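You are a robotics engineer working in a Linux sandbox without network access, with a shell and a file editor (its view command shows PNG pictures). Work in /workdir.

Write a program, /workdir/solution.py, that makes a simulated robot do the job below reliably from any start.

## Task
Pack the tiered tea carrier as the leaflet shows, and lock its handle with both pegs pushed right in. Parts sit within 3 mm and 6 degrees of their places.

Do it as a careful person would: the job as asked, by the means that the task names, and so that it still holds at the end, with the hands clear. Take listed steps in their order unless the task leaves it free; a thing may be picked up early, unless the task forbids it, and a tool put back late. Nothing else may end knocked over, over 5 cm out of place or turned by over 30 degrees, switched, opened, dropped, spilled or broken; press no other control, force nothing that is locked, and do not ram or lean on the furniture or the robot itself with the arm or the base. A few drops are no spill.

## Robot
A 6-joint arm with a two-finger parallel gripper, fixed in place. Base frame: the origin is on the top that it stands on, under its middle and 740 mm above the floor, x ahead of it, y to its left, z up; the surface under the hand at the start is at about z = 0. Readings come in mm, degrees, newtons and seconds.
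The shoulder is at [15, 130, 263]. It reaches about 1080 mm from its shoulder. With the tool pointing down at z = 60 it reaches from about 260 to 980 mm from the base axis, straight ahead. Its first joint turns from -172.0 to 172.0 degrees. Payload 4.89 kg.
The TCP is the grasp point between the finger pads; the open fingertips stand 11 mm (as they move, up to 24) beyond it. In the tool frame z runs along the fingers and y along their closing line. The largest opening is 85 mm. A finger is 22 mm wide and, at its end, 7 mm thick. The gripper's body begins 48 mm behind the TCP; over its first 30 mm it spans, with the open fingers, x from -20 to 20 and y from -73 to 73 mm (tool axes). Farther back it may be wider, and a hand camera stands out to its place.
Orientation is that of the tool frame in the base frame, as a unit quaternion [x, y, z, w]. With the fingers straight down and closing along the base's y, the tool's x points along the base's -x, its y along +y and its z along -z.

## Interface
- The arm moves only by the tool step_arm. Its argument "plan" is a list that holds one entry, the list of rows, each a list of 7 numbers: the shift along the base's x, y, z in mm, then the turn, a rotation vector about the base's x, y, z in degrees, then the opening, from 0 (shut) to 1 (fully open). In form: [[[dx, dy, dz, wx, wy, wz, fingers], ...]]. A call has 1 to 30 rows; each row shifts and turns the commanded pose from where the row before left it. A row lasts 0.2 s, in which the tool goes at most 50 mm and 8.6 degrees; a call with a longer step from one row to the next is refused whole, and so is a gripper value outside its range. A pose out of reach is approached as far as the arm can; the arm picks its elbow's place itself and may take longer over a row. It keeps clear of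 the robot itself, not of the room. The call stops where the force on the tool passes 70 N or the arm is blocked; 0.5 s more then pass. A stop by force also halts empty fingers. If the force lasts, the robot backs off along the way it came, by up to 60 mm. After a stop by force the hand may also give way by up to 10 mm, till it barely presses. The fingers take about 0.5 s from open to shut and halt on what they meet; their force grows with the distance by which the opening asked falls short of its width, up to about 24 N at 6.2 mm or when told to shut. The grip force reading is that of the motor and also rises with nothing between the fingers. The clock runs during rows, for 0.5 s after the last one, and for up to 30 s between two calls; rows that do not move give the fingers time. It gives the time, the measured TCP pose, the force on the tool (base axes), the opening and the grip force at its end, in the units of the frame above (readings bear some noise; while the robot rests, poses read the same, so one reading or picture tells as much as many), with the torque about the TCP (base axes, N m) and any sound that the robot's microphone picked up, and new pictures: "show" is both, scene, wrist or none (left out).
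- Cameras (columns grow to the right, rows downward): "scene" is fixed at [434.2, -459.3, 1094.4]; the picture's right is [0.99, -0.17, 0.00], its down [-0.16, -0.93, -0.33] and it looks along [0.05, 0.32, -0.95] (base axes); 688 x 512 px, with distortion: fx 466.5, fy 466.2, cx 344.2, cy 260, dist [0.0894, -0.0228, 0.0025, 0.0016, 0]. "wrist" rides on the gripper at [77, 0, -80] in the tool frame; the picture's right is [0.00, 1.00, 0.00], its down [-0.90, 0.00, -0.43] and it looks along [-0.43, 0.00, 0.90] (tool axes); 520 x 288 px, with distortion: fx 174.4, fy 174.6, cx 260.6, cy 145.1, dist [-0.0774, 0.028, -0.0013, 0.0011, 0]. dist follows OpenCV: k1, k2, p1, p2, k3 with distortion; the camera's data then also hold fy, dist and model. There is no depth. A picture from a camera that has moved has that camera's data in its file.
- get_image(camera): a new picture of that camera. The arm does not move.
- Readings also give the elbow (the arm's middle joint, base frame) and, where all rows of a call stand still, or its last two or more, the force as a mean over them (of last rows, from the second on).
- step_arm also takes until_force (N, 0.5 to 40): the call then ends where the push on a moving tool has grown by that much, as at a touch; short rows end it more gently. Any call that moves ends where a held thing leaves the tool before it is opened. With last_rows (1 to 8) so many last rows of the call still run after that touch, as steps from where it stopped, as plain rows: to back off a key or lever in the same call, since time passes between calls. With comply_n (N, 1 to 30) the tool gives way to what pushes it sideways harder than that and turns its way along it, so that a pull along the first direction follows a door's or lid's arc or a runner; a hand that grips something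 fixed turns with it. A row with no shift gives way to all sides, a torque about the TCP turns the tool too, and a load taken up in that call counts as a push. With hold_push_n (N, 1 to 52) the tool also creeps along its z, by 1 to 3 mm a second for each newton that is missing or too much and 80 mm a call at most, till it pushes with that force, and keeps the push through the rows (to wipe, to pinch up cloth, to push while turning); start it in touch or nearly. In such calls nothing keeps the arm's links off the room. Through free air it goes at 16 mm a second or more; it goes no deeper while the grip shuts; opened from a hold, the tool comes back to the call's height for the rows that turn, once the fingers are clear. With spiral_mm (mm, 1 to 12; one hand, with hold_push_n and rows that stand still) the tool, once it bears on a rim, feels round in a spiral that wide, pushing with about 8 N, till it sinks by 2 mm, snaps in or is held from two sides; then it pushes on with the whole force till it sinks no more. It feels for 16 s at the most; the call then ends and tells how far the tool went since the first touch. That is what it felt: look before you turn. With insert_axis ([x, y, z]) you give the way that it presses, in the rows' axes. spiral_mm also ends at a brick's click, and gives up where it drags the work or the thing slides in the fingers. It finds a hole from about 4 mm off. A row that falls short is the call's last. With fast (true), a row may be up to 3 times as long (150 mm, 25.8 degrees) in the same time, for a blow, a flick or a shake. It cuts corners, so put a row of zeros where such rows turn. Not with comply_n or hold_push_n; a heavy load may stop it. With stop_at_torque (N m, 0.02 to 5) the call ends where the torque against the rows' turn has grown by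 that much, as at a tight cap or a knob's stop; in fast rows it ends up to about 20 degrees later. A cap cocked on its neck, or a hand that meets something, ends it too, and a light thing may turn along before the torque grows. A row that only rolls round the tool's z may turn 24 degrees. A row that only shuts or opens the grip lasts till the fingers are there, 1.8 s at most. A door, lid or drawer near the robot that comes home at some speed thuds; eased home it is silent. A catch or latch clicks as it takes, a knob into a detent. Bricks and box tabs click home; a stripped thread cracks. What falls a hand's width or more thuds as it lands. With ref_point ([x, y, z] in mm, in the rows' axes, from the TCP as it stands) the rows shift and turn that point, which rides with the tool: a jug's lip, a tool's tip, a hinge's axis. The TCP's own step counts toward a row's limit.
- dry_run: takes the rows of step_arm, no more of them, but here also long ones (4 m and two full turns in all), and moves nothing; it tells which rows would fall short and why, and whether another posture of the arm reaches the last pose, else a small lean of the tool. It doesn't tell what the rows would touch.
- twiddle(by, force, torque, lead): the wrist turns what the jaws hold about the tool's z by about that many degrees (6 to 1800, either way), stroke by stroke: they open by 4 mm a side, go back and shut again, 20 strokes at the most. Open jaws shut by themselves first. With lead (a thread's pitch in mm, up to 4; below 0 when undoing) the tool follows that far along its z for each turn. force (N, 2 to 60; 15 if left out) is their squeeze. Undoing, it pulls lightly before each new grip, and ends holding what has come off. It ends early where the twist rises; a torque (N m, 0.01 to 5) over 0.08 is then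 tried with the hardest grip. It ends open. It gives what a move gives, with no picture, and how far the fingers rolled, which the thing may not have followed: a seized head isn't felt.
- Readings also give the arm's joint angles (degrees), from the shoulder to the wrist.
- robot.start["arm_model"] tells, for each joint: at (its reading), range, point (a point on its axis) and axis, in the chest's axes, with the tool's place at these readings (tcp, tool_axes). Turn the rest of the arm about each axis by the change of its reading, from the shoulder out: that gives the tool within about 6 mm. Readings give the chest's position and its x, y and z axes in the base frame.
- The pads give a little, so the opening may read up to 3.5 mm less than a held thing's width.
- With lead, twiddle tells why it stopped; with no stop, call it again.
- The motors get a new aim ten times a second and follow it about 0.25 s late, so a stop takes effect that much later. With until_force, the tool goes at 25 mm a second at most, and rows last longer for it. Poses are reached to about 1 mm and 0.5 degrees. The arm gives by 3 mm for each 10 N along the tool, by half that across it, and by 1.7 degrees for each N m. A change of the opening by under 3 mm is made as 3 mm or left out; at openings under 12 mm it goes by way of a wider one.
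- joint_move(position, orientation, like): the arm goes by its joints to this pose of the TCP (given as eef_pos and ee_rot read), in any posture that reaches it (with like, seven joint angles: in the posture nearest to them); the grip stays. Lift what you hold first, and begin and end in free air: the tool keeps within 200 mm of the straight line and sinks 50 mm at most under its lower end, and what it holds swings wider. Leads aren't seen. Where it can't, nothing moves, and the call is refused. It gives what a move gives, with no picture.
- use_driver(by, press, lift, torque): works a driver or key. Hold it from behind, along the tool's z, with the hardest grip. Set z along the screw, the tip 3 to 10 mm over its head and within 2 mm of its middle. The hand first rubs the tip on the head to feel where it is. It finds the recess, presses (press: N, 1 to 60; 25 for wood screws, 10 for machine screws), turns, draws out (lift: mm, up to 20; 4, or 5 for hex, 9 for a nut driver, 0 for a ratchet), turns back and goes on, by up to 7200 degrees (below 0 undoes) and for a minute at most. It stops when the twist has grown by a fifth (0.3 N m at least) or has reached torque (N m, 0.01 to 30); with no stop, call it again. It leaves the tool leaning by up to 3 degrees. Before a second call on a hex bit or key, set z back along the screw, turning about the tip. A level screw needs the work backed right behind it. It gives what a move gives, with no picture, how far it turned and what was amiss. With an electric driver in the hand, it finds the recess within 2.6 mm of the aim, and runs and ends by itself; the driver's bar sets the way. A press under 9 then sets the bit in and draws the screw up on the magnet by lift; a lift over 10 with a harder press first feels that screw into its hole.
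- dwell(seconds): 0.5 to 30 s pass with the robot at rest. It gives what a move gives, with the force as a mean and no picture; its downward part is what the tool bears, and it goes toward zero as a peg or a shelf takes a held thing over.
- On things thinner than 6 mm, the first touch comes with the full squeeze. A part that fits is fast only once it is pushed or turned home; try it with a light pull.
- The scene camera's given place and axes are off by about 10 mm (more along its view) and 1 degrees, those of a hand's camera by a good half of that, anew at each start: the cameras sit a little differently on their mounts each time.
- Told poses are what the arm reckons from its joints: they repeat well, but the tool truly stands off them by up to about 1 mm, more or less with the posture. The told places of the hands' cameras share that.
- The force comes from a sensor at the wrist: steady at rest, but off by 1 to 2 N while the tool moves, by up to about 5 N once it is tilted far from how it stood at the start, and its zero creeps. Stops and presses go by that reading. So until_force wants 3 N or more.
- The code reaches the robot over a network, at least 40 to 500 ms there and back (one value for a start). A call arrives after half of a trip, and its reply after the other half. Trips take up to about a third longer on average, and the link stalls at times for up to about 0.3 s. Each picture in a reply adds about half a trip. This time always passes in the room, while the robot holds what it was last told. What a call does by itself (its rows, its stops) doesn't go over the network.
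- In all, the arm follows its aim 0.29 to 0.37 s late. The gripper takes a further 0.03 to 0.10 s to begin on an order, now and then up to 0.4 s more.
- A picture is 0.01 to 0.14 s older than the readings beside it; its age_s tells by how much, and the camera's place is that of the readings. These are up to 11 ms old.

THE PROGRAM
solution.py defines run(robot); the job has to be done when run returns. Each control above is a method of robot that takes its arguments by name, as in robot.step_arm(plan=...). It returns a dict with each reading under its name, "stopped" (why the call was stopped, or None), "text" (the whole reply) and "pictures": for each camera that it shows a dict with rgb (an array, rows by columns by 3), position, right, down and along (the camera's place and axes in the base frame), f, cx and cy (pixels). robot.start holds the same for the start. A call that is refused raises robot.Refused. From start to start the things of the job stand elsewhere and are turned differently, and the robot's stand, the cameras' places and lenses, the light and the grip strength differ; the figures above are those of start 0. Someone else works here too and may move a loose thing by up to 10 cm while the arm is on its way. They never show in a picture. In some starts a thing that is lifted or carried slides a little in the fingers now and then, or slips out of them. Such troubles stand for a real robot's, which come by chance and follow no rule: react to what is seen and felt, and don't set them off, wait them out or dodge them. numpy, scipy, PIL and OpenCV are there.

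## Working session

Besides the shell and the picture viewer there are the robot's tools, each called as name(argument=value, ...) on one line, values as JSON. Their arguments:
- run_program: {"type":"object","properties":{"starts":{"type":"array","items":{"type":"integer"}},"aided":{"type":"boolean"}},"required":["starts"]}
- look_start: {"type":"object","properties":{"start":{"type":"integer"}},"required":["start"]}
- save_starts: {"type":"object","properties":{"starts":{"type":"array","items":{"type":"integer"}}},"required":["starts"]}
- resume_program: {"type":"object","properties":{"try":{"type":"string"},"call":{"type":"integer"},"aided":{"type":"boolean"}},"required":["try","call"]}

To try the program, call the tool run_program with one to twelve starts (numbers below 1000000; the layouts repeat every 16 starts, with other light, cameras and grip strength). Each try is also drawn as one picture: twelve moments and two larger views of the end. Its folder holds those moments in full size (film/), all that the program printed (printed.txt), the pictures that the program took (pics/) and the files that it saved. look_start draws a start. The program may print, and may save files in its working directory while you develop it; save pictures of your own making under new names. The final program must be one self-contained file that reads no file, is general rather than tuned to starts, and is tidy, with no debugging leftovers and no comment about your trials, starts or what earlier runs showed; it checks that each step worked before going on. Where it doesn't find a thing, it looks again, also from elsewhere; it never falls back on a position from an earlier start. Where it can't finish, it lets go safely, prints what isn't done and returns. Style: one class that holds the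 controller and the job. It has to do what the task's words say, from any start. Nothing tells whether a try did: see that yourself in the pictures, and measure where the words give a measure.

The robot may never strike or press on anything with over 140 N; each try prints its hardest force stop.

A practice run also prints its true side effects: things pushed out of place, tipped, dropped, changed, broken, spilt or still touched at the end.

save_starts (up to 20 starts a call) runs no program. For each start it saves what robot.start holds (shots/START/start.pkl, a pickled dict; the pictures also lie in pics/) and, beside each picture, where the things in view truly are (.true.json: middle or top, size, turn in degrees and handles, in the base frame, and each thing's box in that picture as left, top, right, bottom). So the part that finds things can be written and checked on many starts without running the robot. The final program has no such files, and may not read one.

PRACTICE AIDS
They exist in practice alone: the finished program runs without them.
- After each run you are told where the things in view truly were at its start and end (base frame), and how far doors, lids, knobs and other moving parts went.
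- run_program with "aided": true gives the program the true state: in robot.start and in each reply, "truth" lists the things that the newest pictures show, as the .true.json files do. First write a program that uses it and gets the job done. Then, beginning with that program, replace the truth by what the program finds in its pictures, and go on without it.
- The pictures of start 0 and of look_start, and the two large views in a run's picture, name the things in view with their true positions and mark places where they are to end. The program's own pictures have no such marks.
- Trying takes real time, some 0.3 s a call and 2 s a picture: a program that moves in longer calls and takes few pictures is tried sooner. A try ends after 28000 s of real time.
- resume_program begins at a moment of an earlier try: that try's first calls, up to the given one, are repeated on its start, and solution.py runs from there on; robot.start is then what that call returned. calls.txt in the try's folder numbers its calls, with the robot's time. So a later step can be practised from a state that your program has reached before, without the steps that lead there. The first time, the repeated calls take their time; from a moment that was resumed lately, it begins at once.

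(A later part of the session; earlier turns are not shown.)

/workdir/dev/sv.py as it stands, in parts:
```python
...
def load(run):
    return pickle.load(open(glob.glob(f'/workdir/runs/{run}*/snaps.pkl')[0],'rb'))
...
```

```bash
cd /workdir; ls; cat build.sh; wc -l src/*; ls dev/hook.py; cat dev/t61.py; cat dev/t46.py; ls runs | tail -30
```

```text
build.sh
dev
pics
runs
shots
solution.py
src
start0
v
#!/bin/bash
cd /workdir
cat src/a_geom.py src/b_shapes.py src/c_vision.py src/d_arm.py src/e_job.py > solution.py
[ "$1" = dev ] && cat dev/tail.py >> solution.py
python3 -c "import ast;ast.parse(open('solution.py').read())"
    83 src/a_geom.py
   228 src/b_shapes.py
   535 src/c_vision.py
   308 src/d_arm.py
   817 src/e_job.py
  1971 total
from t46 import *
import sys,time
from fake import LEAF
OUT={}
def world(s,outline):
    p=Packer(SimpleNamespace(start={})); p.in_reach=lambda path: True
    Lf=pose(*LEAF[s][:2],0,LEAF[s][2])@pose(y=-29); p.leaflet=Lf; p.room=[(LEAFLET[0],Lf@LEAFLET[1],14),(BEHIND_LEAFLET,Lf,14)]; p.outline=outline
    p.overview=lambda: SimpleNamespace(maps={'table':np.ones((2,2))},valid=np.ones((2,2)),camera=np.eye(4),K=np.eye(3))
    for t in layout(s):
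        for q in p.parts:
            if q.kind==NAME[t['name']] and q.T is None: q.T=truepose(t); break
    return p
def feasible(p,part,kind,seat):
    T=from_polar((polar(p.frame.T)[0],max(420,polar(p.frame.T)[1]),260,polar(p.frame.T)[0]+180,-10,0))[0]
    p.reply=dict(eef_pos=T[:3,3],ee_rot=Rotation.from_matrix(T[:3,:3]).as_quat())
    if p.choose_grasp(part,GRIPS[kind],p.target(kind,seat)@turns(SHAPES[kind].period)): return 'ok'
    spots=p.free_spots(part)
    return 'shift' if any(p.choose_grasp(part,g,spots) for g in [GRIPS[kind],*SPARE_GRIPS.get(kind,())]) else 'FAIL'
def displace(p,q,d):
    T=pose(*d)@q.T; old,q.T=q.T,None
    others=[(b,pl,0) for b,pl,_ in p.obstacles()]+[(PLATE,np.eye(4),0),(np.array(round_boxes(75,0,200),float),pose(SHOULDER[0]-60),0)]
    ok=p.on_table(T[:3,3],30) and body_gaps(T[None],hull(q.shape.boxes),others).min()>3
    q.T=T if ok else old; return ok
def outlines():
    import os
    if not os.path.exists('/tmp/outl.pkl'):
        o={}
        for s in range(16):
            n=96+s; o[s]=load(f'046_start{n}' if n<100 else f'047_start{n}')[-1]['outline']
        pickle.dump(o,open('/tmp/outl.pkl','wb'))
    return pickle.load(open('/tmp/outl.pkl','rb'))
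def scenario(s,who,d):
    p=world(s,O[s])
    if any(q.T is None for q in p.parts) or not displace(p,p.parts[who],d): return None
    return p
def steps(p):
    for (kind,seat),part in zip(STEPS,p.parts[1:]):
        yield kind,seat,part
        part.seat=seat; p.set_frame(p.frame.T)
O=outlines()
if __name__=='__main__':
    n=0
    for s in map(int,sys.argv[2:]):
        for who in ([0] if sys.argv[1]=='f' else [1,2,3,4,9]):
            for d in ring(100,8)[:] if who==0 else np.vstack([ring(100,6),ring(55,3)]):
                p=scenario(s,who,d)
                if p is None or (who and polar(p.parts[who].T)[1]>min(330,polar(pose(*-d)@p.parts[who].T)[1])): continue
                for kind,seat,part in steps(p):
                    if polar(part.T)[1]<330 or gap(part.T,p.frame.T)<190:
                        if who and gap(part.T,p.parts[who].T)>220: continue
                        t=time.time(); r=feasible(p,part,kind,seat); n+=1
                        if r!='ok': print(s,who,d.round()[:2],kind,part.T[:2,3].round(),round(polar(part.T)[1]),r,round(time.time()-t),flush=True)
    print('checked',n)
from sv import *
exec(open('/workdir/src/e_job.py').read())
def mk(s):
    p=Packer(SimpleNamespace(start=s['reply'])); p.mount,p.table,p.outline,p.leaflet,p.room=s['mount'],s['table'],s['outline'],s['leaflet'],s['room']
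    for q,(k,T,seat) in zip(p.parts,s['parts']): lay(q,k,T); q.seat=seat
    return p
if __name__=='__main__':
    S=load('026_start45'); ims=[]
    for call in (191,229,362):
        i=[i for i,s in enumerate(S) if 'examine' in s and s['call']==call][0]
        kind,n,place,_=S[i]['examine']
        p=mk(S[i]); part=[q for q in p.parts if q.kind=='handle'][0]
        views=[vw(s) for s in S[i-2:i+1]]
        f=find_lie('handle',views,p.surroundings(part),place)
        masks=[close_up(make_mask('handle',v,p.surroundings(part)),place,2*SHAPES['handle'].size) for v in views]
        print(call,f.lie,round(f.rating,2),round(overlap(SHAPES[f.lie],f.T,masks),2),round(fit_edges(SHAPES['handle'],f.T@own_frame(f.lie),views,(.01,)*6).share,2),SHAPES['handle'].size)
        for m in masks:
            im=np.dstack([m.solid*255,silhouette(m,carry(f.T,SHAPES[f.lie].lumps))*200,(1-m.valid)*120]).astype(np.uint8)
            ims.append(cv2.resize(im,None,fx=2.5,fy=2.5,interpolation=cv2.INTER_NEAREST))
    sheet(ims,3)
047_start109
047_start110
047_start111
048_start1008
048_start123464
048_start2017
048_start234569
048_start3026
048_start345674
048_start4035
048_start456779
048_start50004
048_start60005
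048_start70006
048_start80007
049_start70006
050_start100
050_start103
051_start11200
051_start22401
051_start33602
051_start44803
051_start56004
051_start567884
051_start67205
051_start678893
051_start70006
051_start78406
051_start789902
051_start890911ls: cannot access 'dev/hook.py': No such file or directory
```

```bash
cd /workdir/dev; cat sv.py | head -40; cat > /tmp/x.py <<'E'
import sys; sys.path.insert(0,'/workdir/dev')
from t46 import *
for s in range(16):
    n=96+s; S=load(f'046_start{n}' if n<100 else f'047_start{n}')
    i=[i for i,x in enumerate(S) if all(T is not None for k,T,seat in x['parts']) and x['leaflet'] is not None]
    print(s,len(S),i[:1], [seat is not None for k,T,seat in S[i[0]]['parts']] if i else None)
E
python3 /tmp/x.py
```

```text
from vt import *
import glob
def load(run):
    return pickle.load(open(glob.glob(f'/workdir/runs/{run}*/snaps.pkl')[0],'rb'))
def vw(s):
    v=wrist(s['reply'],inv(CAMERA_MOUNT)@s['mount'],4); v.table=s['table']; return v
def items(s,v):
    out=[(k,T) for k,T,seat in s['parts'] if T is not None and not (s['held'] and seat is None and k==s['held'][0])]
    return out+([(s['held'][0],v.tool@s['held'][1])] if s['held'] else [])
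def sheet(ims,cols,out='/workdir/v/a.png'):
    while len(ims)%cols: ims.append(np.zeros_like(ims[0]))
    cv2.imwrite(out,np.vstack([np.hstack(ims[i:i+cols]) for i in range(0,len(ims),cols)]))
if __name__=='__main__':
    S=load(sys.argv[1]); mode=sys.argv[2]; ims=[]
    for c in map(int,sys.argv[3:]):
        s=min(S,key=lambda s:abs(s['call']-c)); v=vw(s)
        if 'z' in mode: im=draw(v,items(s,v) if 'o' in mode else [],4)[70*4:220*4,185*4:335*4]; im=cv2.resize(im,(440,440),interpolation=cv2.INTER_AREA)
        else: im=draw(v,items(s,v) if 'o' in mode else [],1.3)
        cv2.putText(im,str(s['call']),(4,16),0,0.55,(0,255,255),1); ims.append(im)
    sheet(ims,4 if 'z' in mode else 2)
0 78 [6] [True, False, False, False, False, False, False, False, False, False, False, False]
1 80 [6] [True, False, False, False, False, False, False, False, False, False, False, False]
2 78 [6] [True, False, False, False, False, False, False, False, False, False, False, False]
3 139 [6] [True, False, False, False, False, False, False, False, False, False, False, False]
4 78 [6] [True, False, False, False, False, False, False, False, False, False, False, False]
5 81 [6] [True, False, False, False, False, False, False, False, False, False, False, False]
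6 116 [6] [True, False, False, False, False, False, False, False, False, False, False, False]
7 76 [6] [True, False, False, False, False, False, False, False, False, False, False, False]
8 76 [6] [True, False, False, False, False, False, False, False, False, False, False, False]
9 122 [6] [True, False, False, False, False, False, False, False, False, False, False, False]
10 84 [6] [True, False, False, False, False, False, False, False, False, False, False, False]
11 81 [6] [True, False, False, False, False, False, False, False, False, False, False, False]
12 127 [6] [True, False, False, False, False, False, False, False, False, False, False, False]
13 74 [6] [True, False, False, False, False, False, False, False, False, False, False, False]
14 78 [6] [True, False, False, False, False, False, False, False, False, False, False, False]
15 89 [6] [True, False, False, False, False, False, False, False, False, False, False, False]
```

```bash
cd /workdir; cat src/d_arm.py
```

```text
# ---------------------------------------------------------------- the arm

SHOULDER = np.array([60.0, 0.0, 263.0])
UPPER_ARM, FOREARM, SIDE_STEP, WRIST, HAND = 425.0, 392.0, 134.0, 100.0, 242.0
JOINT_RANGE = np.array([[-165, 165], [-90, 108], [14, 156.5], [-60, 268], [25, 155], [-170, 170]])
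PLATE = np.array([[-130, 150, -216, 135, 70, 100]], float)
POLE = np.array([-90.0, -160.0])
DOWN = np.diag([1.0, -1.0, -1.0, 1.0])


def solve_arm(T):
    """The joint angles for a stack of tool poses, and the middles of balls that fill the links."""
    x, z = T[:, :3, 0], T[:, :3, 2]
    w = T[:, :3, 3] - HAND * z - SHOULDER
    q1 = np.arctan2(w[:, 1], w[:, 0]) - np.arcsin(SIDE_STEP / np.hypot(w[:, 0], w[:, 1]).clip(SIDE_STEP))
    out, side = np.c_[np.cos(q1), np.sin(q1), 0 * q1], np.c_[-np.sin(q1), np.cos(q1), 0 * q1]
    q5 = np.arccos((z * side).sum(1).clip(-1, 1))
    link = np.cross(z, side) / np.sin(q5).clip(1e-6)[:, None]
    bend = w - WRIST * link
    reach, rise = (bend * out).sum(1), bend[:, 2]
    stretch = (reach ** 2 + rise ** 2 - UPPER_ARM ** 2 - FOREARM ** 2) / (2 * UPPER_ARM * FOREARM)
    q3 = np.arccos(stretch.clip(-1, 1)) - 3 * (stretch - 1).clip(0)  # below 0 where the pose is out of reach
    q2 = np.arctan2(reach, rise) - np.arctan2(FOREARM * np.sin(q3), UPPER_ARM + FOREARM * np.cos(q3))
    q4 = q2 + q3 + np.arctan2(link[:, 2], (link * out).sum(1))
    q6 = np.arctan2((np.cross(x, link) * z).sum(1), -(link * x).sum(1))

    def balls(*places):
        return np.stack(places, 1) + SHOULDER

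    elbow = UPPER_ARM * (out * np.sin(q2)[:, None] + [0, 0, 1] * np.cos(q2)[:, None])
    fore = bend - SIDE_STEP * side
    return SimpleNamespace(
        joints=np.degrees(np.c_[q1, q2, q3, q4, q5, q6]), forward=(w * out).sum(1),
        upper=balls(*[SIDE_STEP * side + share * elbow for share in np.linspace(0, 1, 9)]),
        fore=balls(*[elbow + share * (fore - elbow) for share in np.linspace(0, 1, 9)]),
        wrist=balls((fore + bend) / 2, bend, bend - 20 * link, w, w - 20 * z, w + 60 * z))


def hand_boxes(opening):
    h, tip = opening / 2, fingertip(opening)
    finger = [(-11, 11, h, h + 7.5, tip - 38, tip), (-9, 9, h, h + 14, tip - 38, tip - 8), (-15, 15, h, h + 30, -60, tip - 37)]
    wide = max(64, h + 32)
    return np.array(finger + [(x0, x1, -y1, -y0, z0, z1) for x0, x1, y0, y1, z0, z1 in finger]
                    + [(-20, 20, -wide, wide, -100, -48), (-52, -33, -17, 17, -128, -86), (68, 102, -16, 16, -122, -82),
                       (30, 80, -12, 12, -135, -100)] + round_boxes(41, -170, -78), float)


# ---------------------------------------------------------------- keeping clear

def middles(boxes):
    return (boxes[:, 1::2] + boxes[:, 0::2]) / 2


def halves(boxes):
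    return (boxes[:, 1::2] - boxes[:, 0::2]) / 2


def ball_gaps(points, boxes):
    """For each set of points, the least distance from some boxes."""
    return np.linalg.norm((np.abs(points[:, :, None] - middles(boxes)) - halves(boxes)).clip(0), axis=3).min((1, 2))


def box_gaps(T, moving, fixed):
    """For each pose of some moving boxes, a lower bound of their distance from some fixed ones."""
    own, eye = np.swapaxes(T[:, :3, :3], 1, 2), np.broadcast_to(np.eye(3), (len(T), 3, 3))
    axes = np.concatenate([eye, own, np.cross(eye[:, :, None], own[:, None]).reshape(-1, 9, 3) + [0, 0, 1e-6]], 1)
    axes /= np.linalg.norm(axes, axis=2, keepdims=True)
    apart = np.abs((axes @ np.swapaxes(carry(T, middles(moving)), 1, 2))[..., None] - (axes @ middles(fixed).T)[:, :, None])
    apart -= (np.abs(axes @ T[:, :3, :3]) @ halves(moving).T)[..., None] + (np.abs(axes) @ halves(fixed).T)[:, :, None]
    return apart.max(1).min((1, 2))


def body_gaps(T, boxes, obstacles):
    """The distance of a body from each obstacle (boxes, pose, margin), less that margin."""
    gaps = []
    for fixed, place, margin in obstacles:
        within = inv(place) @ T
        distance = box_gaps(within, hull(boxes), hull(fixed))
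        near = distance < margin + 40
        if near.any():
            distance[near] = box_gaps(within[near], boxes, fixed)
        gaps.append(distance - margin)
    return np.array(gaps).reshape(-1, len(T)).T


def robot_gaps(T, boxes, arm):
    """The distance of a body from the robot's plate, pole, column and long links."""
    column = np.broadcast_to(SHOULDER - lattice([0], [0], (0, 50, 100, 150)), (len(T), 4, 3))
    pole = np.broadcast_to(lattice(POLE[:1], POLE[1:], range(120, 600, 40)), (len(T), 12, 3))
    into = inv(T)
    gaps = [ball_gaps(carry(into, balls), boxes) - radius for balls, radius in ((column, 85), (pole, 55), (arm.upper, 80), (arm.fore, 50))]
    return np.c_[np.array(gaps).T, body_gaps(T, boxes, [(PLATE, np.eye(4), 4)])]


def table_gaps(T, boxes):
    """The height of a body's lowest corner above the table."""
    return carry(T, np.vstack([corners(box) for box in boxes]))[..., 2].min(1)


def clearances(T, opening, obstacles, load=None):
    """A row for each tool pose with the room that is left all round; below 0 the pose won't do.
    load: the boxes of a held part, its pose in the tool frame, and the obstacles that it must miss."""
    arm, hand = solve_arm(T), hand_boxes(opening)
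    links = np.concatenate([arm.fore, arm.wrist], 1)
    columns = [3 * (arm.joints - JOINT_RANGE[:, 0]), 3 * (JOINT_RANGE[:, 1] - arm.joints), arm.forward - 110,
               np.linalg.norm(np.concatenate([links, arm.upper], 1)[..., :2] - POLE, axis=2).min(1) - 104,
               np.linalg.norm(arm.wrist[:, :, None] - arm.upper[:, None], axis=3).min((1, 2)) - 112,
               ball_gaps(links, PLATE) - 65, links[..., 2].min(1) - 70,
               robot_gaps(T, hand, arm), body_gaps(T, hand, obstacles), table_gaps(T, hand) - 1.5]
    columns += [ball_gaps(carry(inv(place), links), boxes) - 58 - margin for boxes, place, margin in obstacles]
    if load:
        boxes, in_hand, others = load
        columns += [robot_gaps(T @ in_hand, boxes, arm), body_gaps(T @ in_hand, boxes, others), table_gaps(T @ in_hand, boxes)]
    return np.column_stack(columns)


def crowding(gaps):
    """A cost that grows as the room gets small."""
    return np.where(gaps.min(1) < 0, np.inf, np.exp(-gaps.clip(0) / 7).sum(1))


# ---------------------------------------------------------------- paths

def hand_pose(x, y, z, yaw, lean=0.0):
    """The tool points down with the camera towards yaw; a lean swings the fingers away from that side."""
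    return pose(x, y, z, yaw, lean) @ DOWN


def shifted(T, shift):
    return pose(*shift) @ T


def polar(T):
    """A tool pose as bearing and distance from the base axis, height, and three angles."""
    x, y, z = T[:3, 3] - [SHOULDER[0], 0, 0]
    return np.r_[np.degrees(np.arctan2(y, x)), np.hypot(x, y), z, Rotation.from_matrix((T @ DOWN)[:3, :3]).as_euler("ZYX", degrees=True)]


def from_polar(c):
    c = np.atleast_2d(c)
    T = np.tile(np.eye(4), (len(c), 1, 1))
    T[:, :3, :3] = Rotation.from_euler("ZYX", c[:, 3:], degrees=True).as_matrix()
    T[:, :3, 3] = np.c_[SHOULDER[0] + c[:, 1] * np.cos(np.radians(c[:, 0])), c[:, 1] * np.sin(np.radians(c[:, 0])), c[:, 2]]
    return T @ DOWN


def eased(rows):
    """The shares of a way that is gone in so many rows at full speed, with a soft start and end."""
    count = int(rows) + 3
    speed = np.minimum(np.minimum(np.arange(count), np.arange(count)[::-1]) * 0.45 + 0.3, 1)
    return np.cumsum(speed) / speed.sum()


def arc(a, b, pace):
    """Tool poses between two polar poses, about pace mm apart."""
    d = np.abs(b - a)
    rows = max(np.linalg.norm([np.radians(d[0]) * max(a[1], b[1]), d[1], d[2]]) / pace, (d[3] + np.hypot(d[4], d[5])) / 7.5)
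    return from_polar(a + eased(rows)[:, None] * (b - a))


def line(A, B, pace, even=False):
    """Tool poses on the straight way between two poses, about pace mm apart."""
    step = untwist(inv(A) @ B)
    rows = max(np.linalg.norm(step[:3]) / pace, np.degrees(np.linalg.norm(step[3:])) / min(pace, 7))
    shares = np.linspace(0, 1, int(rows) + 2)[1:] if even else eased(rows)
    return np.array([A @ twist(share * step) for share in shares])


def through(keys, pace):
    return np.concatenate([line(A, B, pace) for A, B in zip(keys, keys[1:])])


def route(A, B, opening, obstacles, load=None, pace=40):
    """A clear way from one tool pose to another: up, round the base, and down. None if there is none."""
    a, b = polar(A), polar(B)
    b[3] = a[3] + wrap(b[3] - a[3])
    ends = clearances(np.array([A, B]), opening, obstacles, load).min(0)
    excused = np.minimum(ends - 2, 0)
    best, least = None, np.inf
    options = itertools.product((0, 40, 90, 160), (0, 420, 520, 640), (False, True), (0, -360 * np.sign(b[3] - a[3])))
    for extra, rise, radius, slant, turn in sorted((o[0] / 200 + 0.4 * bool(o[1]) + 0.2 * o[2] + abs(o[3]) / 1000, *o) for o in options):
        if extra >= least - 0.2:
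            break
        end = b + [0, 0, 0, turn, 0, 0]
        keys = np.array([a, a, a, end, end, end])
        keys[1:5, 2] = max(a[2], b[2]) + rise
        keys[2:4, 1] = radius or keys[2:4, 1]
        if slant:
            keys[[1, 4]] = a, end
            keys[2:4, 1] = radius or max(a[1], b[1])
        path = np.concatenate([A[None]] + [arc(p, q, pace) for p, q in zip(keys, keys[1:]) if np.abs(p - q).max() > 1e-6])
        if np.abs(np.diff(solve_arm(path).joints, axis=0)).max(initial=0) < 40:
            gaps = clearances(path, opening, obstacles, load).min(0)
            cost = extra + 3 * (crowding((gaps - excused)[None] / 2)[0] - crowding((ends - excused)[None] / 2)[0])
            if cost < least:
                best, least = path, cost
    return best


def way_out(start, rise, opening, obstacles, load=None):
    """The shifts that lift the hand and its load, first drawing them out from under anything that overhangs them."""
    for distance in (0, 25, 50, 80, 120, 160):
        ways = [np.array([(0, 0, 0), (0, 0, 7), (x, y, 7), (x, y, rise)]) for x, y, _ in ring(distance, 16 if distance else 1)]
        costs = []
        for way in ways:
            shifts = np.vstack([np.linspace(a, b, 6) for a, b in zip(way, way[1:])] + [way[-1] + (0, 0, 40)])
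            gaps = clearances(np.array([shifted(start, shift) for shift in shifts]), opening, obstacles, load)
            costs.append(crowding((gaps - np.minimum(gaps[0] - 1, 0)).min(0)[None])[0])
        for way in cheapest(ways, costs, 1):
            return list(way[1:] if distance else way[-1:])
    return None


# ---------------------------------------------------------------- ways to hold a part

def make_grips(width, wide, spots, floor, leans, slack=4):
    """Tool poses in a part's frame. width: of the part between the pads, give or take slack; wide: the opening to go for it;
    spots: (x, y, z, yaw, cost) between the pads; floor: how low they may go; loose: the opening to let go; rise: how far to lift it."""
    poses, costs = [], []
    for (x, y, z, yaw, cost), lean in itertools.product(spots, leans):
        slope = np.radians(abs(lean))
        beyond = (z - floor - 11 * np.sin(slope)) / np.cos(slope)
        poses.append(hand_pose(x, y, z, yaw, lean) @ pose(z=beyond - fingertip(width)))
        costs.append(cost + ((lean + 3) / 25) ** 2)
    return SimpleNamespace(width=width, slack=slack, wide=wide, loose=width + 9, rise=45, poses=np.array(poses), costs=np.array(costs))


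LEANS = (0, -8, 8, -16, 16, -24, 24, -32, 32, -40, 40)
TIER_GRIPS = make_grips(6, 30, [(x, 52, 38, yaw, abs(x) / 20) for x in (0, -15, 15, -30, 30) for yaw in (0, 180)]
                        + [(77, y, 38, yaw, 1 + abs(y) / 20) for y in (0, -15, 15) for yaw in (90, -90)], 20, LEANS + (-48, 48))
CADDY_GRIPS = make_grips(47.5, 68, [(0, 0, 26, 0, 0)], 13, LEANS + (-48, 48))
GRIPS = {
    "caddy tier": TIER_GRIPS,
    "cup tier": TIER_GRIPS,
    "green caddy": CADDY_GRIPS,
    "yellow caddy": CADDY_GRIPS,
    "cup": make_grips(40, 62, [(0, 0, 30, 0, 0)], 15, LEANS),
    "lid": make_grips(20, 44, [(0, 0, 25, yaw, 0.2 * bool(yaw)) for yaw in range(0, 180, 30)], 15.5, LEANS),
    "handle": make_grips(17.7, 42, [(x, 0, 45, 0, abs(x) / 10) for x in (0, -15, 15)], 27, LEANS),
    "peg": make_grips(16, 36, [(x, 0, 12, yaw, (-4 - x) / 4 + yaw / 120) for x in (-4.5, -7) for yaw in (0, 180)], 3, LEANS),
}
GRIPS.update({lie: make_grips(width, width + 24, [(0, 0, height, 0, 0), (0, 0, height, 180, 2)], max(3, height - 12), LEANS + (-48, 48, -56))
              for lie, (*_, height, width, _) in LIES.items()})


def seen_from(T, grips, **changes):
    return SimpleNamespace(**{**vars(grips), "poses": T @ grips.poses, **changes})


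# A handle on its side is taken with one finger under its bar. Stood on its edge, it sinks upright as the fingers open.
GRIPS["handle on its side"] = seen_from(own_frame("handle on its side") @ pose(z=45, roll=90), make_grips(
    14, 28, [(x, 0, 3, yaw, abs(x) / 20) for x in (0, -22, 22) for yaw in (0, 180)], -3, LEANS[:7]), loose=52)


def lid_flip(turn, half):
    """A lid that stands on its knob is pinched at a slant by an edge, half its size from its middle, and swings in line with
    the fingers. Gives the holds, the lid's pose when it is let go with its far edge on the table, and its pose after the swing."""
    pinch = pose(yaw=turn) @ pose(-half, 0, 18, pitch=42) @ pose(z=18.5)
    in_pinch = pose(half, 0, -24.5, -turn) @ own_frame("lid upside down")
    grips = make_grips(13, 40, [(x, 0, 0, yaw, abs(x) / 20) for x in (0, -20, 20, -40, 40) for yaw in (0, 180)], -16.3, LEANS[:7], 12.5)
    down = pose(half, 0, 0, pitch=32) @ pose(-2 * half, 0, 1.5, roll=180) @ in_pinch
    return seen_from(pinch @ pose(pitch=-90) @ pose(yaw=90), grips, loose=80, rise=130), down, pinch @ in_pinch


LID_FLIPS = [lid_flip(90, 55), lid_flip(0, 80)]


def spare_grips(width, x, floor, across, skew):
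    """Holds that are only good for moving a part; one that is askew turns the part as the fingers close."""
    yaws = [(across + turn + share * skew, abs(share)) for turn in (0, 180) for share in (0, -0.5, 0.5, -1, 1)]
    spots = [(*pose(x, 0, floor + 9, yaw)[:3] @ [off, 0, 0, 1], yaw, cost + abs(off) / 5) for yaw, cost in yaws for off in (0, -5, 5)]
    return make_grips(width, width + 22, spots, floor, (0, -18, 18, -34, 34), 8)


# For a part that lies too close to something for its usual holds.
SPARE_GRIPS = {
    "handle": [seen_from(about((0, 0, 45), pose(roll=roll)), make_grips(20, 34, [(0, 0, 45, yaw, 0) for yaw in (0, 180)], 33, LEANS, 5))
               for roll in (22, 40)],
    "peg": [spare_grips(16, 0, 3, 0, 32), spare_grips(17.5, 0, 10, 90, 32)],
    "peg on end": [spare_grips(16, 0, 3, 0, 32), spare_grips(20, 0, 3, 90, 32)],
    "peg upside down": [spare_grips(16, 0, 3, 0, 32), spare_grips(43, -12.7, 3, 90, 4)],
    "cup on its side": [spare_grips(39, 0, 8, 0, 20), spare_grips(34.5, 3, 2, 90, 16)],
    **{f"peg on its {side} side": [spare_grips(20, 0, 3, 0, 32), spare_grips(43, -12.7, 2, 90, 4)] for side in ("left", "right")},
    **{f"{colour} caddy on its side": [spare_grips(47.5, 0, 12, 0, 20), spare_grips(33, 0, 12, 90, 16)] for colour in ("green", "yellow")},
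}

# As seen from a peg's seat: where its head can stand on the handle beside the post, and the slant,
# a little nose down, with which its head rides onto the handle.
PEG_REST = pose(-9.4, 17)
PEG_SLANT = pose(29, 0, 4.7) @ pose(pitch=1.5) @ pose(-29, 0, -4.5)

# Tool poses in a peg's frame at which the shut fingertips touch the back of its head, low down.
PEG_PUSHES = np.array([pose(-8.6, 0, 3.5, 0, -lean) @ hand_pose(-11, 0, fingertip(0), yaw) if lean >= 0 else
                       pose(-8.6, 0, 19, 0, -lean) @ hand_pose(-11, 0, fingertip(0) - 12, yaw)
                       for lean in (4, 14, 24, -6, -16) for yaw in (0, 180)])


def turns(period):
    """The turns that leave a part with this period as it is."""
    return np.array([pose(yaw=yaw) for yaw in np.arange(0, 360, period or 15)])


def nearest_turn(period, T, like):
    """The pose T of a part, turned in a way that leaves it as it is to be most like another."""
    turn = yaw_of(inv(T) @ like)
    return T @ pose(yaw=period * round(turn / period) if period else turn)
```

```bash
cd /workdir; sed -n 1,420p src/e_job.py
```

```text
# ---------------------------------------------------------------- the job

OPEN = 85.0
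WHOLE_TABLE = np.array([SHOULDER[0], 0, 0]), 1100
SURE, LIKELY, CONFIRMED, LYING_THERE = 0.55, 0.36, 0.28, 0.55
IN_FINGERS, SLIDING = (1.5, 1.5, 0.01, 0.01, 0.01, 1.5), (0.5, 0.5, 4, 0.01, 0.01, 3)
TRIES, HUNTS = 10, 3
OVER_POSTS, PLAY = 192, 0.7
SIDESTEPS = (0, 0, -2, 2, -3.5, 3.5)
UP = np.array([0, 0, 1.0])


def new_part(kind):
    """lie: how it lies, which is its kind while it is upright; T: its pose, if known; last: where it was last;
    grips: the ways to hold it that were last chosen from; misses: tool poses at which taking it has failed;
    snags: how often it has caught on a post; hunts: how often it was sought in vain; seat: its pose in the frame, once it is packed."""
    return SimpleNamespace(kind=kind, lie=kind, shape=SHAPES[kind], T=None, last=None, fallen=False,
                           grips=None, misses=[], snags=0, hunts=0, seat=None)


def lay(part, lie, T):
    part.lie, part.shape, part.T = lie, SHAPES[lie], T


def is_big(part):
    return part.shape.period == 180


def is_ready(part):
    """Whether a part can go straight to its seat: upright, and if it is small, on the table."""
    return part.lie == part.kind and (is_big(part) or part.T[2, 3] < 2)


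def mislay(part, place):
    """Note that a part has fallen somewhere near a place."""
    lay(part, part.kind, None)
    part.last, part.fallen = place * [1, 1, 0], True


class Packer:
    def __init__(self, robot):
        self.robot = robot
        self.reply = robot.start
        self.opening = OPEN
        self.mount = CAMERA_MOUNT
        self.table = None
        self.outline = None
        self.leaflet = None
        self.room = []
        self.frame = new_part("frame")
        self.frame.seat = np.eye(4)
        self.parts = [self.frame] + [new_part(kind) for kind, _ in STEPS]
        self.held = None

    # ------------------------------------------------------------ moving

    def tool(self):
        T = pose(*self.reply["eef_pos"])
        T[:3, :3] = Rotation.from_quat(self.reply["ee_rot"]).as_matrix()
        return T

    def rows(self, path):
        path = np.concatenate([self.tool()[None], path])
        turn = Rotation.from_matrix(path[1:, :3, :3] @ np.swapaxes(path[:-1, :3, :3], 1, 2)).as_rotvec(degrees=True)
        return np.c_[np.diff(path[:, :3, 3], axis=0), turn, np.full(len(turn), self.opening / OPEN)].tolist()

    def step(self, path, show="none", **options):
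        """Go along tool poses. Tells whether something stopped the arm."""
        rows = self.rows(path)
        while rows:
            self.reply = self.robot.step_arm(plan=[rows[:30]], show="none" if rows[30:] else show, **options)
            rows = rows[30:]
            if self.held and self.reply["opening"] < self.held.part.grips.width * 0.7 - 2.5:
                self.lose()
            if self.reply["stopped"]:
                return True
        return False

    def lose(self):
        """Note that the held part has slipped out. Right over its seat, it has most likely fallen into it."""
        part, T, self.held = self.held.part, self.tool() @ self.held.T, None
        mislay(part, T[:3, 3])
        target = self.target(*self.next_step())
        if part.kind != "peg" and gap(T, target) < 25:
            part.T = nearest_turn(part.shape.period, target, T)
        raise RuntimeError(f"the {part.kind} slipped out of the fingers")

    def move(self, path, **options):
        if self.step(path, **options):
            raise RuntimeError(f"the arm was stopped ({self.reply['stopped']})")
        if np.linalg.norm(self.tool()[:3, 3] - path[-1][:3, 3]) > 9:
            raise RuntimeError("the arm fell short")

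    def straight(self, goal, pace):
        return line(self.tool(), goal, pace)

    def grip(self, opening, show="none"):
        self.opening = opening
        self.step([self.tool()], show)

    def in_reach(self, path):
        every = len(path) // 29 + 1
        return "would fall short" not in self.robot.dry_run(plan=[self.rows(path[::-every][::-1])])

    def obstacles(self, close=None, without=None):
        """Everything known to stand on the table. The hand may come close to the carrier and to one more part."""
        return self.room + [(part.shape.boxes, part.T, 0.3 if part is close or part.seat is not None else 5)
                            for part in self.parts if part.T is not None and part is not without]

    def outfit(self):
        """The fingers' opening, the obstacles and the load, as the checks of a path take them."""
        if not self.held:
            return self.opening, self.obstacles(), None
        part = self.held.part
        others = self.obstacles(without=part)
        return part.grips.width, others, (part.shape.boxes, self.held.T, others)

    def way_to(self, goals):
        """The number of the first of these tool poses that has a clear way, and that way."""
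        for number, goal in enumerate(goals):
            path = route(self.tool(), goal, *self.outfit(), 30 if self.held else 42)
            if path is not None and self.in_reach(path):
                return number, path
        raise RuntimeError("there is no clear way")

    # ------------------------------------------------------------ looking

    def snap(self, path, **options):
        """A picture from the hand, at rest after a move."""
        self.move([*path, path[-1]], show="wrist", **options)
        return self.last_view()

    def last_view(self):
        picture, tool = self.reply["pictures"]["wrist"], pose(*self.reply["eef_pos"])
        tool[:3, :3] = (camera_pose(picture) @ inv(CAMERA_MOUNT))[:3, :3]
        view = make_view(picture, tool @ self.mount)
        view.tool = tool
        mask_hand(view, self.reply["opening"], 9 if self.mount is CAMERA_MOUNT else 4)
        view.table = table_tone(view) if self.table is None else self.table
        return view

    def overview(self):
        picture = self.robot.get_image(camera="scene")["pictures"]["scene"]
        view = make_view(picture, camera_pose(picture))
        view.table = table_tone(view)
        return view

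    def look_at(self, point, distance, yaw=None, slant=np.eye(4)):
        """A picture of a point from about above it, or at a slant, with the camera towards yaw as far as can be."""
        now = polar(self.tool())[3]
        goals, costs = [], []
        for turn, lean, farther in itertools.product(range(-180, 180, 20), (-12, -27, 3, 18, -42), (0, 60, 130)):
            T = pose(*point) @ slant @ hand_pose(0, 0, 0, (now if yaw is None else yaw) + turn, lean)
            goals.append(T @ pose(pitch=-13) @ pose(z=-distance - farther) @ pose(pitch=13) @ pose(*-CAMERA_MOUNT[:3, 3]))
            costs.append(abs(turn) / (150 if yaw is None else 30) + ((lean + 12) / 20) ** 2 + farther / 50)
        self.opening = OPEN
        costs = costs + 3 * crowding(clearances(np.array(goals), *self.outfit()) - 8)
        for boxes, place, _ in self.obstacles():
            costs += 3 * blocked((inv(place) @ goals @ CAMERA_MOUNT)[:, :3, 3], carry(inv(place), point[None])[0], boxes, 0)
        return self.snap(self.way_to(cheapest(goals, costs, 8))[1])

    def look_round(self, point, distance, slant, sides):
        """Slanting pictures of a point from those of some sides that the hand can get to."""
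        views = []
        for side in polar(self.tool())[3] + np.array(sides):
            self.attempt(lambda: views.append(self.look_at(point, distance, None, pose(yaw=side, pitch=slant) @ pose(yaw=-side))))
        return views

    def survey(self):
        """Pictures of the whole table from high up, all round the middle of the scene camera's view."""
        camera = camera_pose(self.robot.start["pictures"]["scene"])
        middle = polar(camera @ pose(z=-camera[2, 3] / camera[2, 2]))[0]
        views = []
        for aside, radius, height, turn in ((-35, 480, 380, 180), (0, 500, 380, 180), (35, 460, 380, 180),
                                            (45, 400, 340, 90), (5, 400, 340, 45), (-40, 400, 340, 20)):
            goals = from_polar([(bearing, radius + farther, height, bearing + turn, -10, 0)
                                for bearing in middle + aside * np.array([1, 0.7, 0.4, 0]) for farther in (0, 60, 120)])
            views.append(self.snap(self.way_to(goals[clearances(goals, OPEN, []).min(1) > 5])[1]))
        return views

    def learn_mount(self, views, known):
        """Calibrate the hand's camera on big parts; known: their kinds and rough poses."""
        fits = []
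        for kind, T in known:
            shape, matches = SHAPES[kind], []
            for view in (view for view in views if shown(shape, T, view) > 0.6):
                starts = [T] + [nearest_turn(180, near, T) for near in search(shape, view, T[:3, 3], 24, 1)]
                fit = max((fit_edges(shape, start, [view]) for start in starts), key=lambda fit: fit.share)
                matches += fit.matches if fit.share > 0.55 else []
            if len(matches) > 1:
                fits.append(SimpleNamespace(shape=shape, T=T, matches=matches))
        self.mount = calibrate(fits, views, self.mount)

    def on_table(self, point, margin=-15):
        return cv2.pointPolygonTest(self.outline, (float(point[0]), float(point[1])), True) > margin

    def is_free(self, kind, T):
        """Whether a part could stand there, with all else that is known."""
        others = [(boxes, place, 0) for boxes, place, _ in self.obstacles()] + [(PLATE, np.eye(4), 0)]
        boxes = SHAPES[kind].boxes
        return self.on_table(T[:3, 3]) and body_gaps(T[None], boxes if kind == "frame" or T[2, 3] > 2 else hull(boxes), others).min() > -6

    def rate(self, part, T, views):
        """Judge a guess at where a part stands, minding what its neighbours hide."""
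        return judge(part.kind, T, views, [(other.shape.boxes, other.T) for other in self.parts
                                           if other is not part and other.T is not None and gap(other.T, T) < 260])

    def seek(self, parts, views, centre, radius):
        """Look for parts that are alike and stand on the table."""
        kind, fits = parts[0].kind, []
        for view in [*views, None]:
            for T in search(SHAPES[kind], view, centre, radius, 4) if view else ():
                if self.is_free(kind, T) and all(gap(T, fit.T) > 8 for fit in fits if fit.quality > LIKELY):
                    fits.append(self.rate(parts[0], T, views))
            for fit in sorted(fits, key=lambda fit: -fit.quality):
                if fit.quality > (SURE if view else LIKELY) and self.is_free(kind, fit.T):
                    parts.pop().T = fit.T
                    if not parts:
                        return

    def seek_all(self, views):
        for kind in KINDS:
            if missing := [part for part in self.parts if part.kind == kind and part.T is None]:
                self.seek(missing, views, *WHOLE_TABLE)

    def mind_leaflet(self, views, centre, radius):
        """Look for the leaflet, so as to keep clear of it and of the wall behind it. Tells whether it was seen."""
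        leaflet = find_leaflet(views, centre, radius)
        if leaflet is not None:
            self.leaflet, self.room = leaflet, [(LEAFLET[0], leaflet @ LEAFLET[1], 14), (BEHIND_LEAFLET, leaflet, 14)]
        return leaflet is not None

    def take_stock(self):
        """Find the leaflet and every part, and calibrate the hand's camera on the way."""
        views = self.survey()
        self.table = np.median([view.table for view in views], axis=0)
        for view in views:
            view.table = self.table
        rough = [(kind, best_guess(kind, views, *WHOLE_TABLE)) for kind in ("frame", "caddy tier", "lid", "handle")]
        self.learn_mount(views, [(kind, T) for kind, T in rough if T is not None])
        scene = self.overview()
        self.outline = table_outline(views + [scene])
        if not self.mind_leaflet([scene], WHOLE_TABLE[0], 1300):
            self.mind_leaflet(views, WHOLE_TABLE[0], 1300)
        self.seek_all(views)
        if self.room:
            self.attempt(lambda: views.append(self.look_at((self.leaflet @ pose(y=-130))[:3, 3], 380)))
            self.mind_leaflet(views, self.leaflet[:3, 3], 80)
        if self.frame.T is None:
            self.hunt(self.frame)
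        bearing = polar(self.frame.T)[0]
        views += [self.look_at(self.frame.T[:3, 3] + 40 * UP, 260, bearing + turn) for turn in (30, 120, 210, 300)]
        self.learn_mount(views, [(part.kind, part.T) for part in self.parts if part.T is not None and is_big(part)])
        for part in self.parts:
            if part.T is not None:
                part.T = judge(part.kind, part.T, views).T
        self.seek_all(views)

    def surroundings(self, without):
        """The table's outline, and the lumps of the leaflet and of all known parts but one, in the base frame, the small ones first."""
        others = sorted((part for part in self.parts if part is not without and part.T is not None), key=lambda part: part.shape.size)
        return SimpleNamespace(outline=self.outline, parts=[carry(part.T, part.shape.lumps) for part in others],
                               leaflet=[carry(self.leaflet, LEAFLET_TILES)] if self.room else [])

    def examine(self, part, spot, views, again=True):
        """Look closely at a spot from three sides. Tells whether the part lies there, and if so notes how.
        A big part that is only half made out gets a second look, where it seems to be."""
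        before, part.T = part.T, level_pose(part.shape, spot, 0)
        closer = self.look_round(spot, 100 + 1.7 * part.shape.size, 35, (0, 120, 240))
        part.T, fit = before, find_lie(part.kind, views + closer, self.surroundings(part), spot)
        shape = SHAPES[fit.lie]
        if fit.rating < LYING_THERE + 0.07 * is_big(part):
            return again and is_big(part) and fit.rating > 0.42 and self.examine(part, middle_of(shape, fit.T), views, False)
        supports = self.obstacles(without=part)[len(self.room):]
        if body_gaps(fit.T[None], shape.boxes, supports).min(initial=carry(fit.T, shape.lumps)[..., 2].min()) > 9:
            return False
        leans = is_big(part) and tilt_of(fit.T) > 2
        lay(part, fit.lie, fit.T if leans else levelled(shape, fit.T))
        return True

    def look_for(self, part, place):
        """Look for a part round a place. One that has fallen may lie in any way, also on another part, and may have moved the carrier."""
        views = [self.look_at(place, 330)]
        self.seek([part], views, place, 320)
        kind, seat = self.next_step()
        if part.T is None and part.fallen and part.kind == kind != "peg":
            self.seek([part], views, self.frame.T[:3, 3] + seat[2, 3] * UP, 50)
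        if part.T is None or (part.fallen and not is_big(part) and part.T[2, 3] < 2):
            views += self.look_round(place, 330, 20, (90, -90))
            known = self.surroundings(part)
            spots = locate(part.shape, [make_mask(part.kind, view, known) for view in views], known, place, 300, 3)
            if part.fallen and is_big(part) and gap(pose(*place), self.frame.T) < 100:
                spots = [self.frame.T[:3, 3] + (seat[2, 3] + 25 + part.shape.middle[2]) * UP] + spots
            any(self.examine(part, spot, views[:1]) for spot in spots if self.on_table(spot))
        if part.fallen and part.T is not None and gap(part.T, self.frame.T) < 300:
            any(self.track_carrier(view, [(part.shape.boxes, part.T)]) for view in views)

    def hunt(self, part):
        """Look for a part where it was last, then where the scene camera hints at it, then all over the table."""
        def places():
            if part.last is not None:
                yield part.last
            for T in search(SHAPES[part.kind], self.overview(), *WHOLE_TABLE, 6):
                if self.is_free(part.kind, T):
                    yield T[:3, 3]
            for place in lattice(*[range(-1050, 1051, 300)] * 2, [0]):
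                if self.on_table(place, 60) and np.linalg.norm(place) > 300:
                    yield place

        for place in places() if part.hunts < HUNTS else ():
            self.attempt(partial(self.look_for, part, place))
            if part.T is not None:
                return
        part.hunts += 1
        raise RuntimeError(f"the {part.kind} can't be found")

    def track(self, part, views):
        """Measure a loose part anew; it may have been moved. Tells whether it still lies about as it did."""
        before = part.T
        if part.lie != part.kind:
            middle = middle_of(part.shape, before)
            mask = close_up(make_mask(part.kind, views[-1], self.surroundings(part)), middle, 2 * part.shape.size)
            edges = fit_edges(SHAPES[part.kind], before @ own_frame(part.lie), views, (0.5,) * 6)
            if overlap(part.shape, before, [mask]) < 0.45 and edges.share < 0.5:
                mislay(part, middle)
            return part.T is not None
        fits = [self.rate(part, before, views)]
        if fits[0].quality < SURE:
            fits += [self.rate(part, T, views) for T in search(part.shape, views[-1], before[:3, 3], 18, 2)]
        fit = max(fits, key=lambda fit: fit.quality)
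        if fit.quality > (CONFIRMED if is_ready(part) else CONFIRMED / 2):
            part.T = nearest_turn(part.shape.period, fit.T, before)
        else:
            part.T, part.last = None, before[:3, 3] * [1, 1, 0]
            self.seek([part], views[-1:], part.last, 130)
        return part.T is not None and gap(part.T, before) < 12 and abs(wrap(yaw_of(part.T) - yaw_of(before))) < 12

    def look_again(self):
        """After a mishap, measure anew the loose parts below the empty hand: one may have been knocked or moved."""
        below = self.tool()
        near = [part for part in self.parts if part.seat is None and part.T is not None and is_ready(part) and gap(part.T, below) < 200]
        if near and not self.held:
            views = [self.look_at(below[:3, 3] * [1, 1, 0], 330)]
            for part in near:
                self.track(part, views)
            for part in near:
                if part.T is None:
                    self.look_for(part, part.last)

    def packed(self):
        return [part for part in self.parts if part.seat is not None]

    def next_step(self):
        return STEPS[len(self.packed()) - 1]

    def carrier(self):
        """The frame and all that is packed in it, as one shape."""
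        return joined([(part.shape, part.seat) for part in self.packed()])

    def set_frame(self, T):
        for part in self.packed():
            part.T = T @ part.seat

    def track_carrier(self, view, screens=()):
        """Measure the carrier anew; it may have been nudged or moved. Tells whether the picture confirms a pose."""
        carrier, before = self.carrier(), self.frame.T
        fit = fit_edges(carrier, before, [view], (1, 1, 0.3, 0.05, 0.05, 0.5), screens=screens)
        if fit.share < 0.6 and fit.count > 40:
            starts = [before @ pose(*shift) for shift in lattice((-16, -8, 0, 8, 16), (-4, 4), [0])]
            starts += search_edges(carrier, before, view, screens, 8)
            other = max((fit_edges(carrier, T, [view], screens=screens) for T in starts), key=lambda fit: fit.share * min(fit.count, 120))
            if other.share > fit.share + 0.12 and other.count > max(40, 0.6 * min(fit.count, 120)):
                fit = other
        if fit.share > 0.45:
            self.set_frame(fit.T)
        return fit.share > 0.45 and fit.count > 40

    def track_held(self, view):
        """Measure how a big held part has slid down or turned in the fingers. A small one is only felt."""
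        held, screens = self.held, [(self.carrier().boxes, self.frame.T)]
        if held.seen is None:
            return
        before = view.tool @ held.seen
        fits = [fit_edges(held.part.shape, before @ pose(z=-slide, yaw=turn), [view], SLIDING, 2.5, screens)
                for slide in (0, 3, 6) for turn in ((0, -4, 4, -8, 8) if held.part.kind == "lid" else (0,))]
        fit = max(fits, key=lambda fit: fit.share + 0.1 * (fit is fits[0]))
        if fit.share < 0.28:
            self.get_clear()
            self.put_back()
            raise RuntimeError(f"the {held.part.kind} has slid too far in the fingers")
        if fit.share > 0.45:
            moved = inv(before) @ fit.T
            slip = pose(z=moved[2, 3], yaw=yaw_of(moved))
            held.T, held.seen = held.T @ slip, held.seen @ slip

    # ------------------------------------------------------------ taking a part

    def way_in(self, grasp, part):
        """The pose from which the open hand looks at a part and goes straight for it."""
        for hover in (grasp @ pose(z=-85), shifted(grasp @ pose(z=-40), 45 * UP), shifted(grasp, 80 * UP), grasp @ pose(z=-55)):
            if clearances(line(grasp, hover, 10, True), part.grips.wide, self.obstacles(part)).min() > 0:
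                return hover
        return None

    def put_costs(self, part, puts):
        """How well the hand fits at these tool poses, and on the way down to them, with the fingers eased."""
        opening, others, flat = part.grips.loose, self.obstacles(without=part), puts.reshape(-1, 4, 4)
        gaps = np.min([clearances(shifted(flat, lift * UP), opening, others) for lift in (0, 25, 60, 110)], axis=0)
        return crowding(gaps).reshape(puts.shape[:-2])

    def choose_grasp(self, part, grips, targets):
        """The best of these ways to hold a part that suits both its place and one of the targets, or None."""
        part.grips, sides, others = grips, part.T @ turns(part.shape.period), self.obstacles(without=part)
        takes = sides[:, None] @ grips.poses
        puts = self.put_costs(part, targets[:, None] @ grips.poses)
        costs = crowding(clearances(takes.reshape(-1, 4, 4), grips.wide, self.obstacles(part))).reshape(len(sides), -1)
        costs += puts.min(0) + grips.costs + 0.15 * (1 - takes[..., :3, 0] @ self.tool()[:3, 0])
        costs += sum(2 * np.exp(-(((takes - miss) / [0.4, 0.4, 0.4, 30]) ** 2).sum((2, 3))) for miss in part.misses)
```

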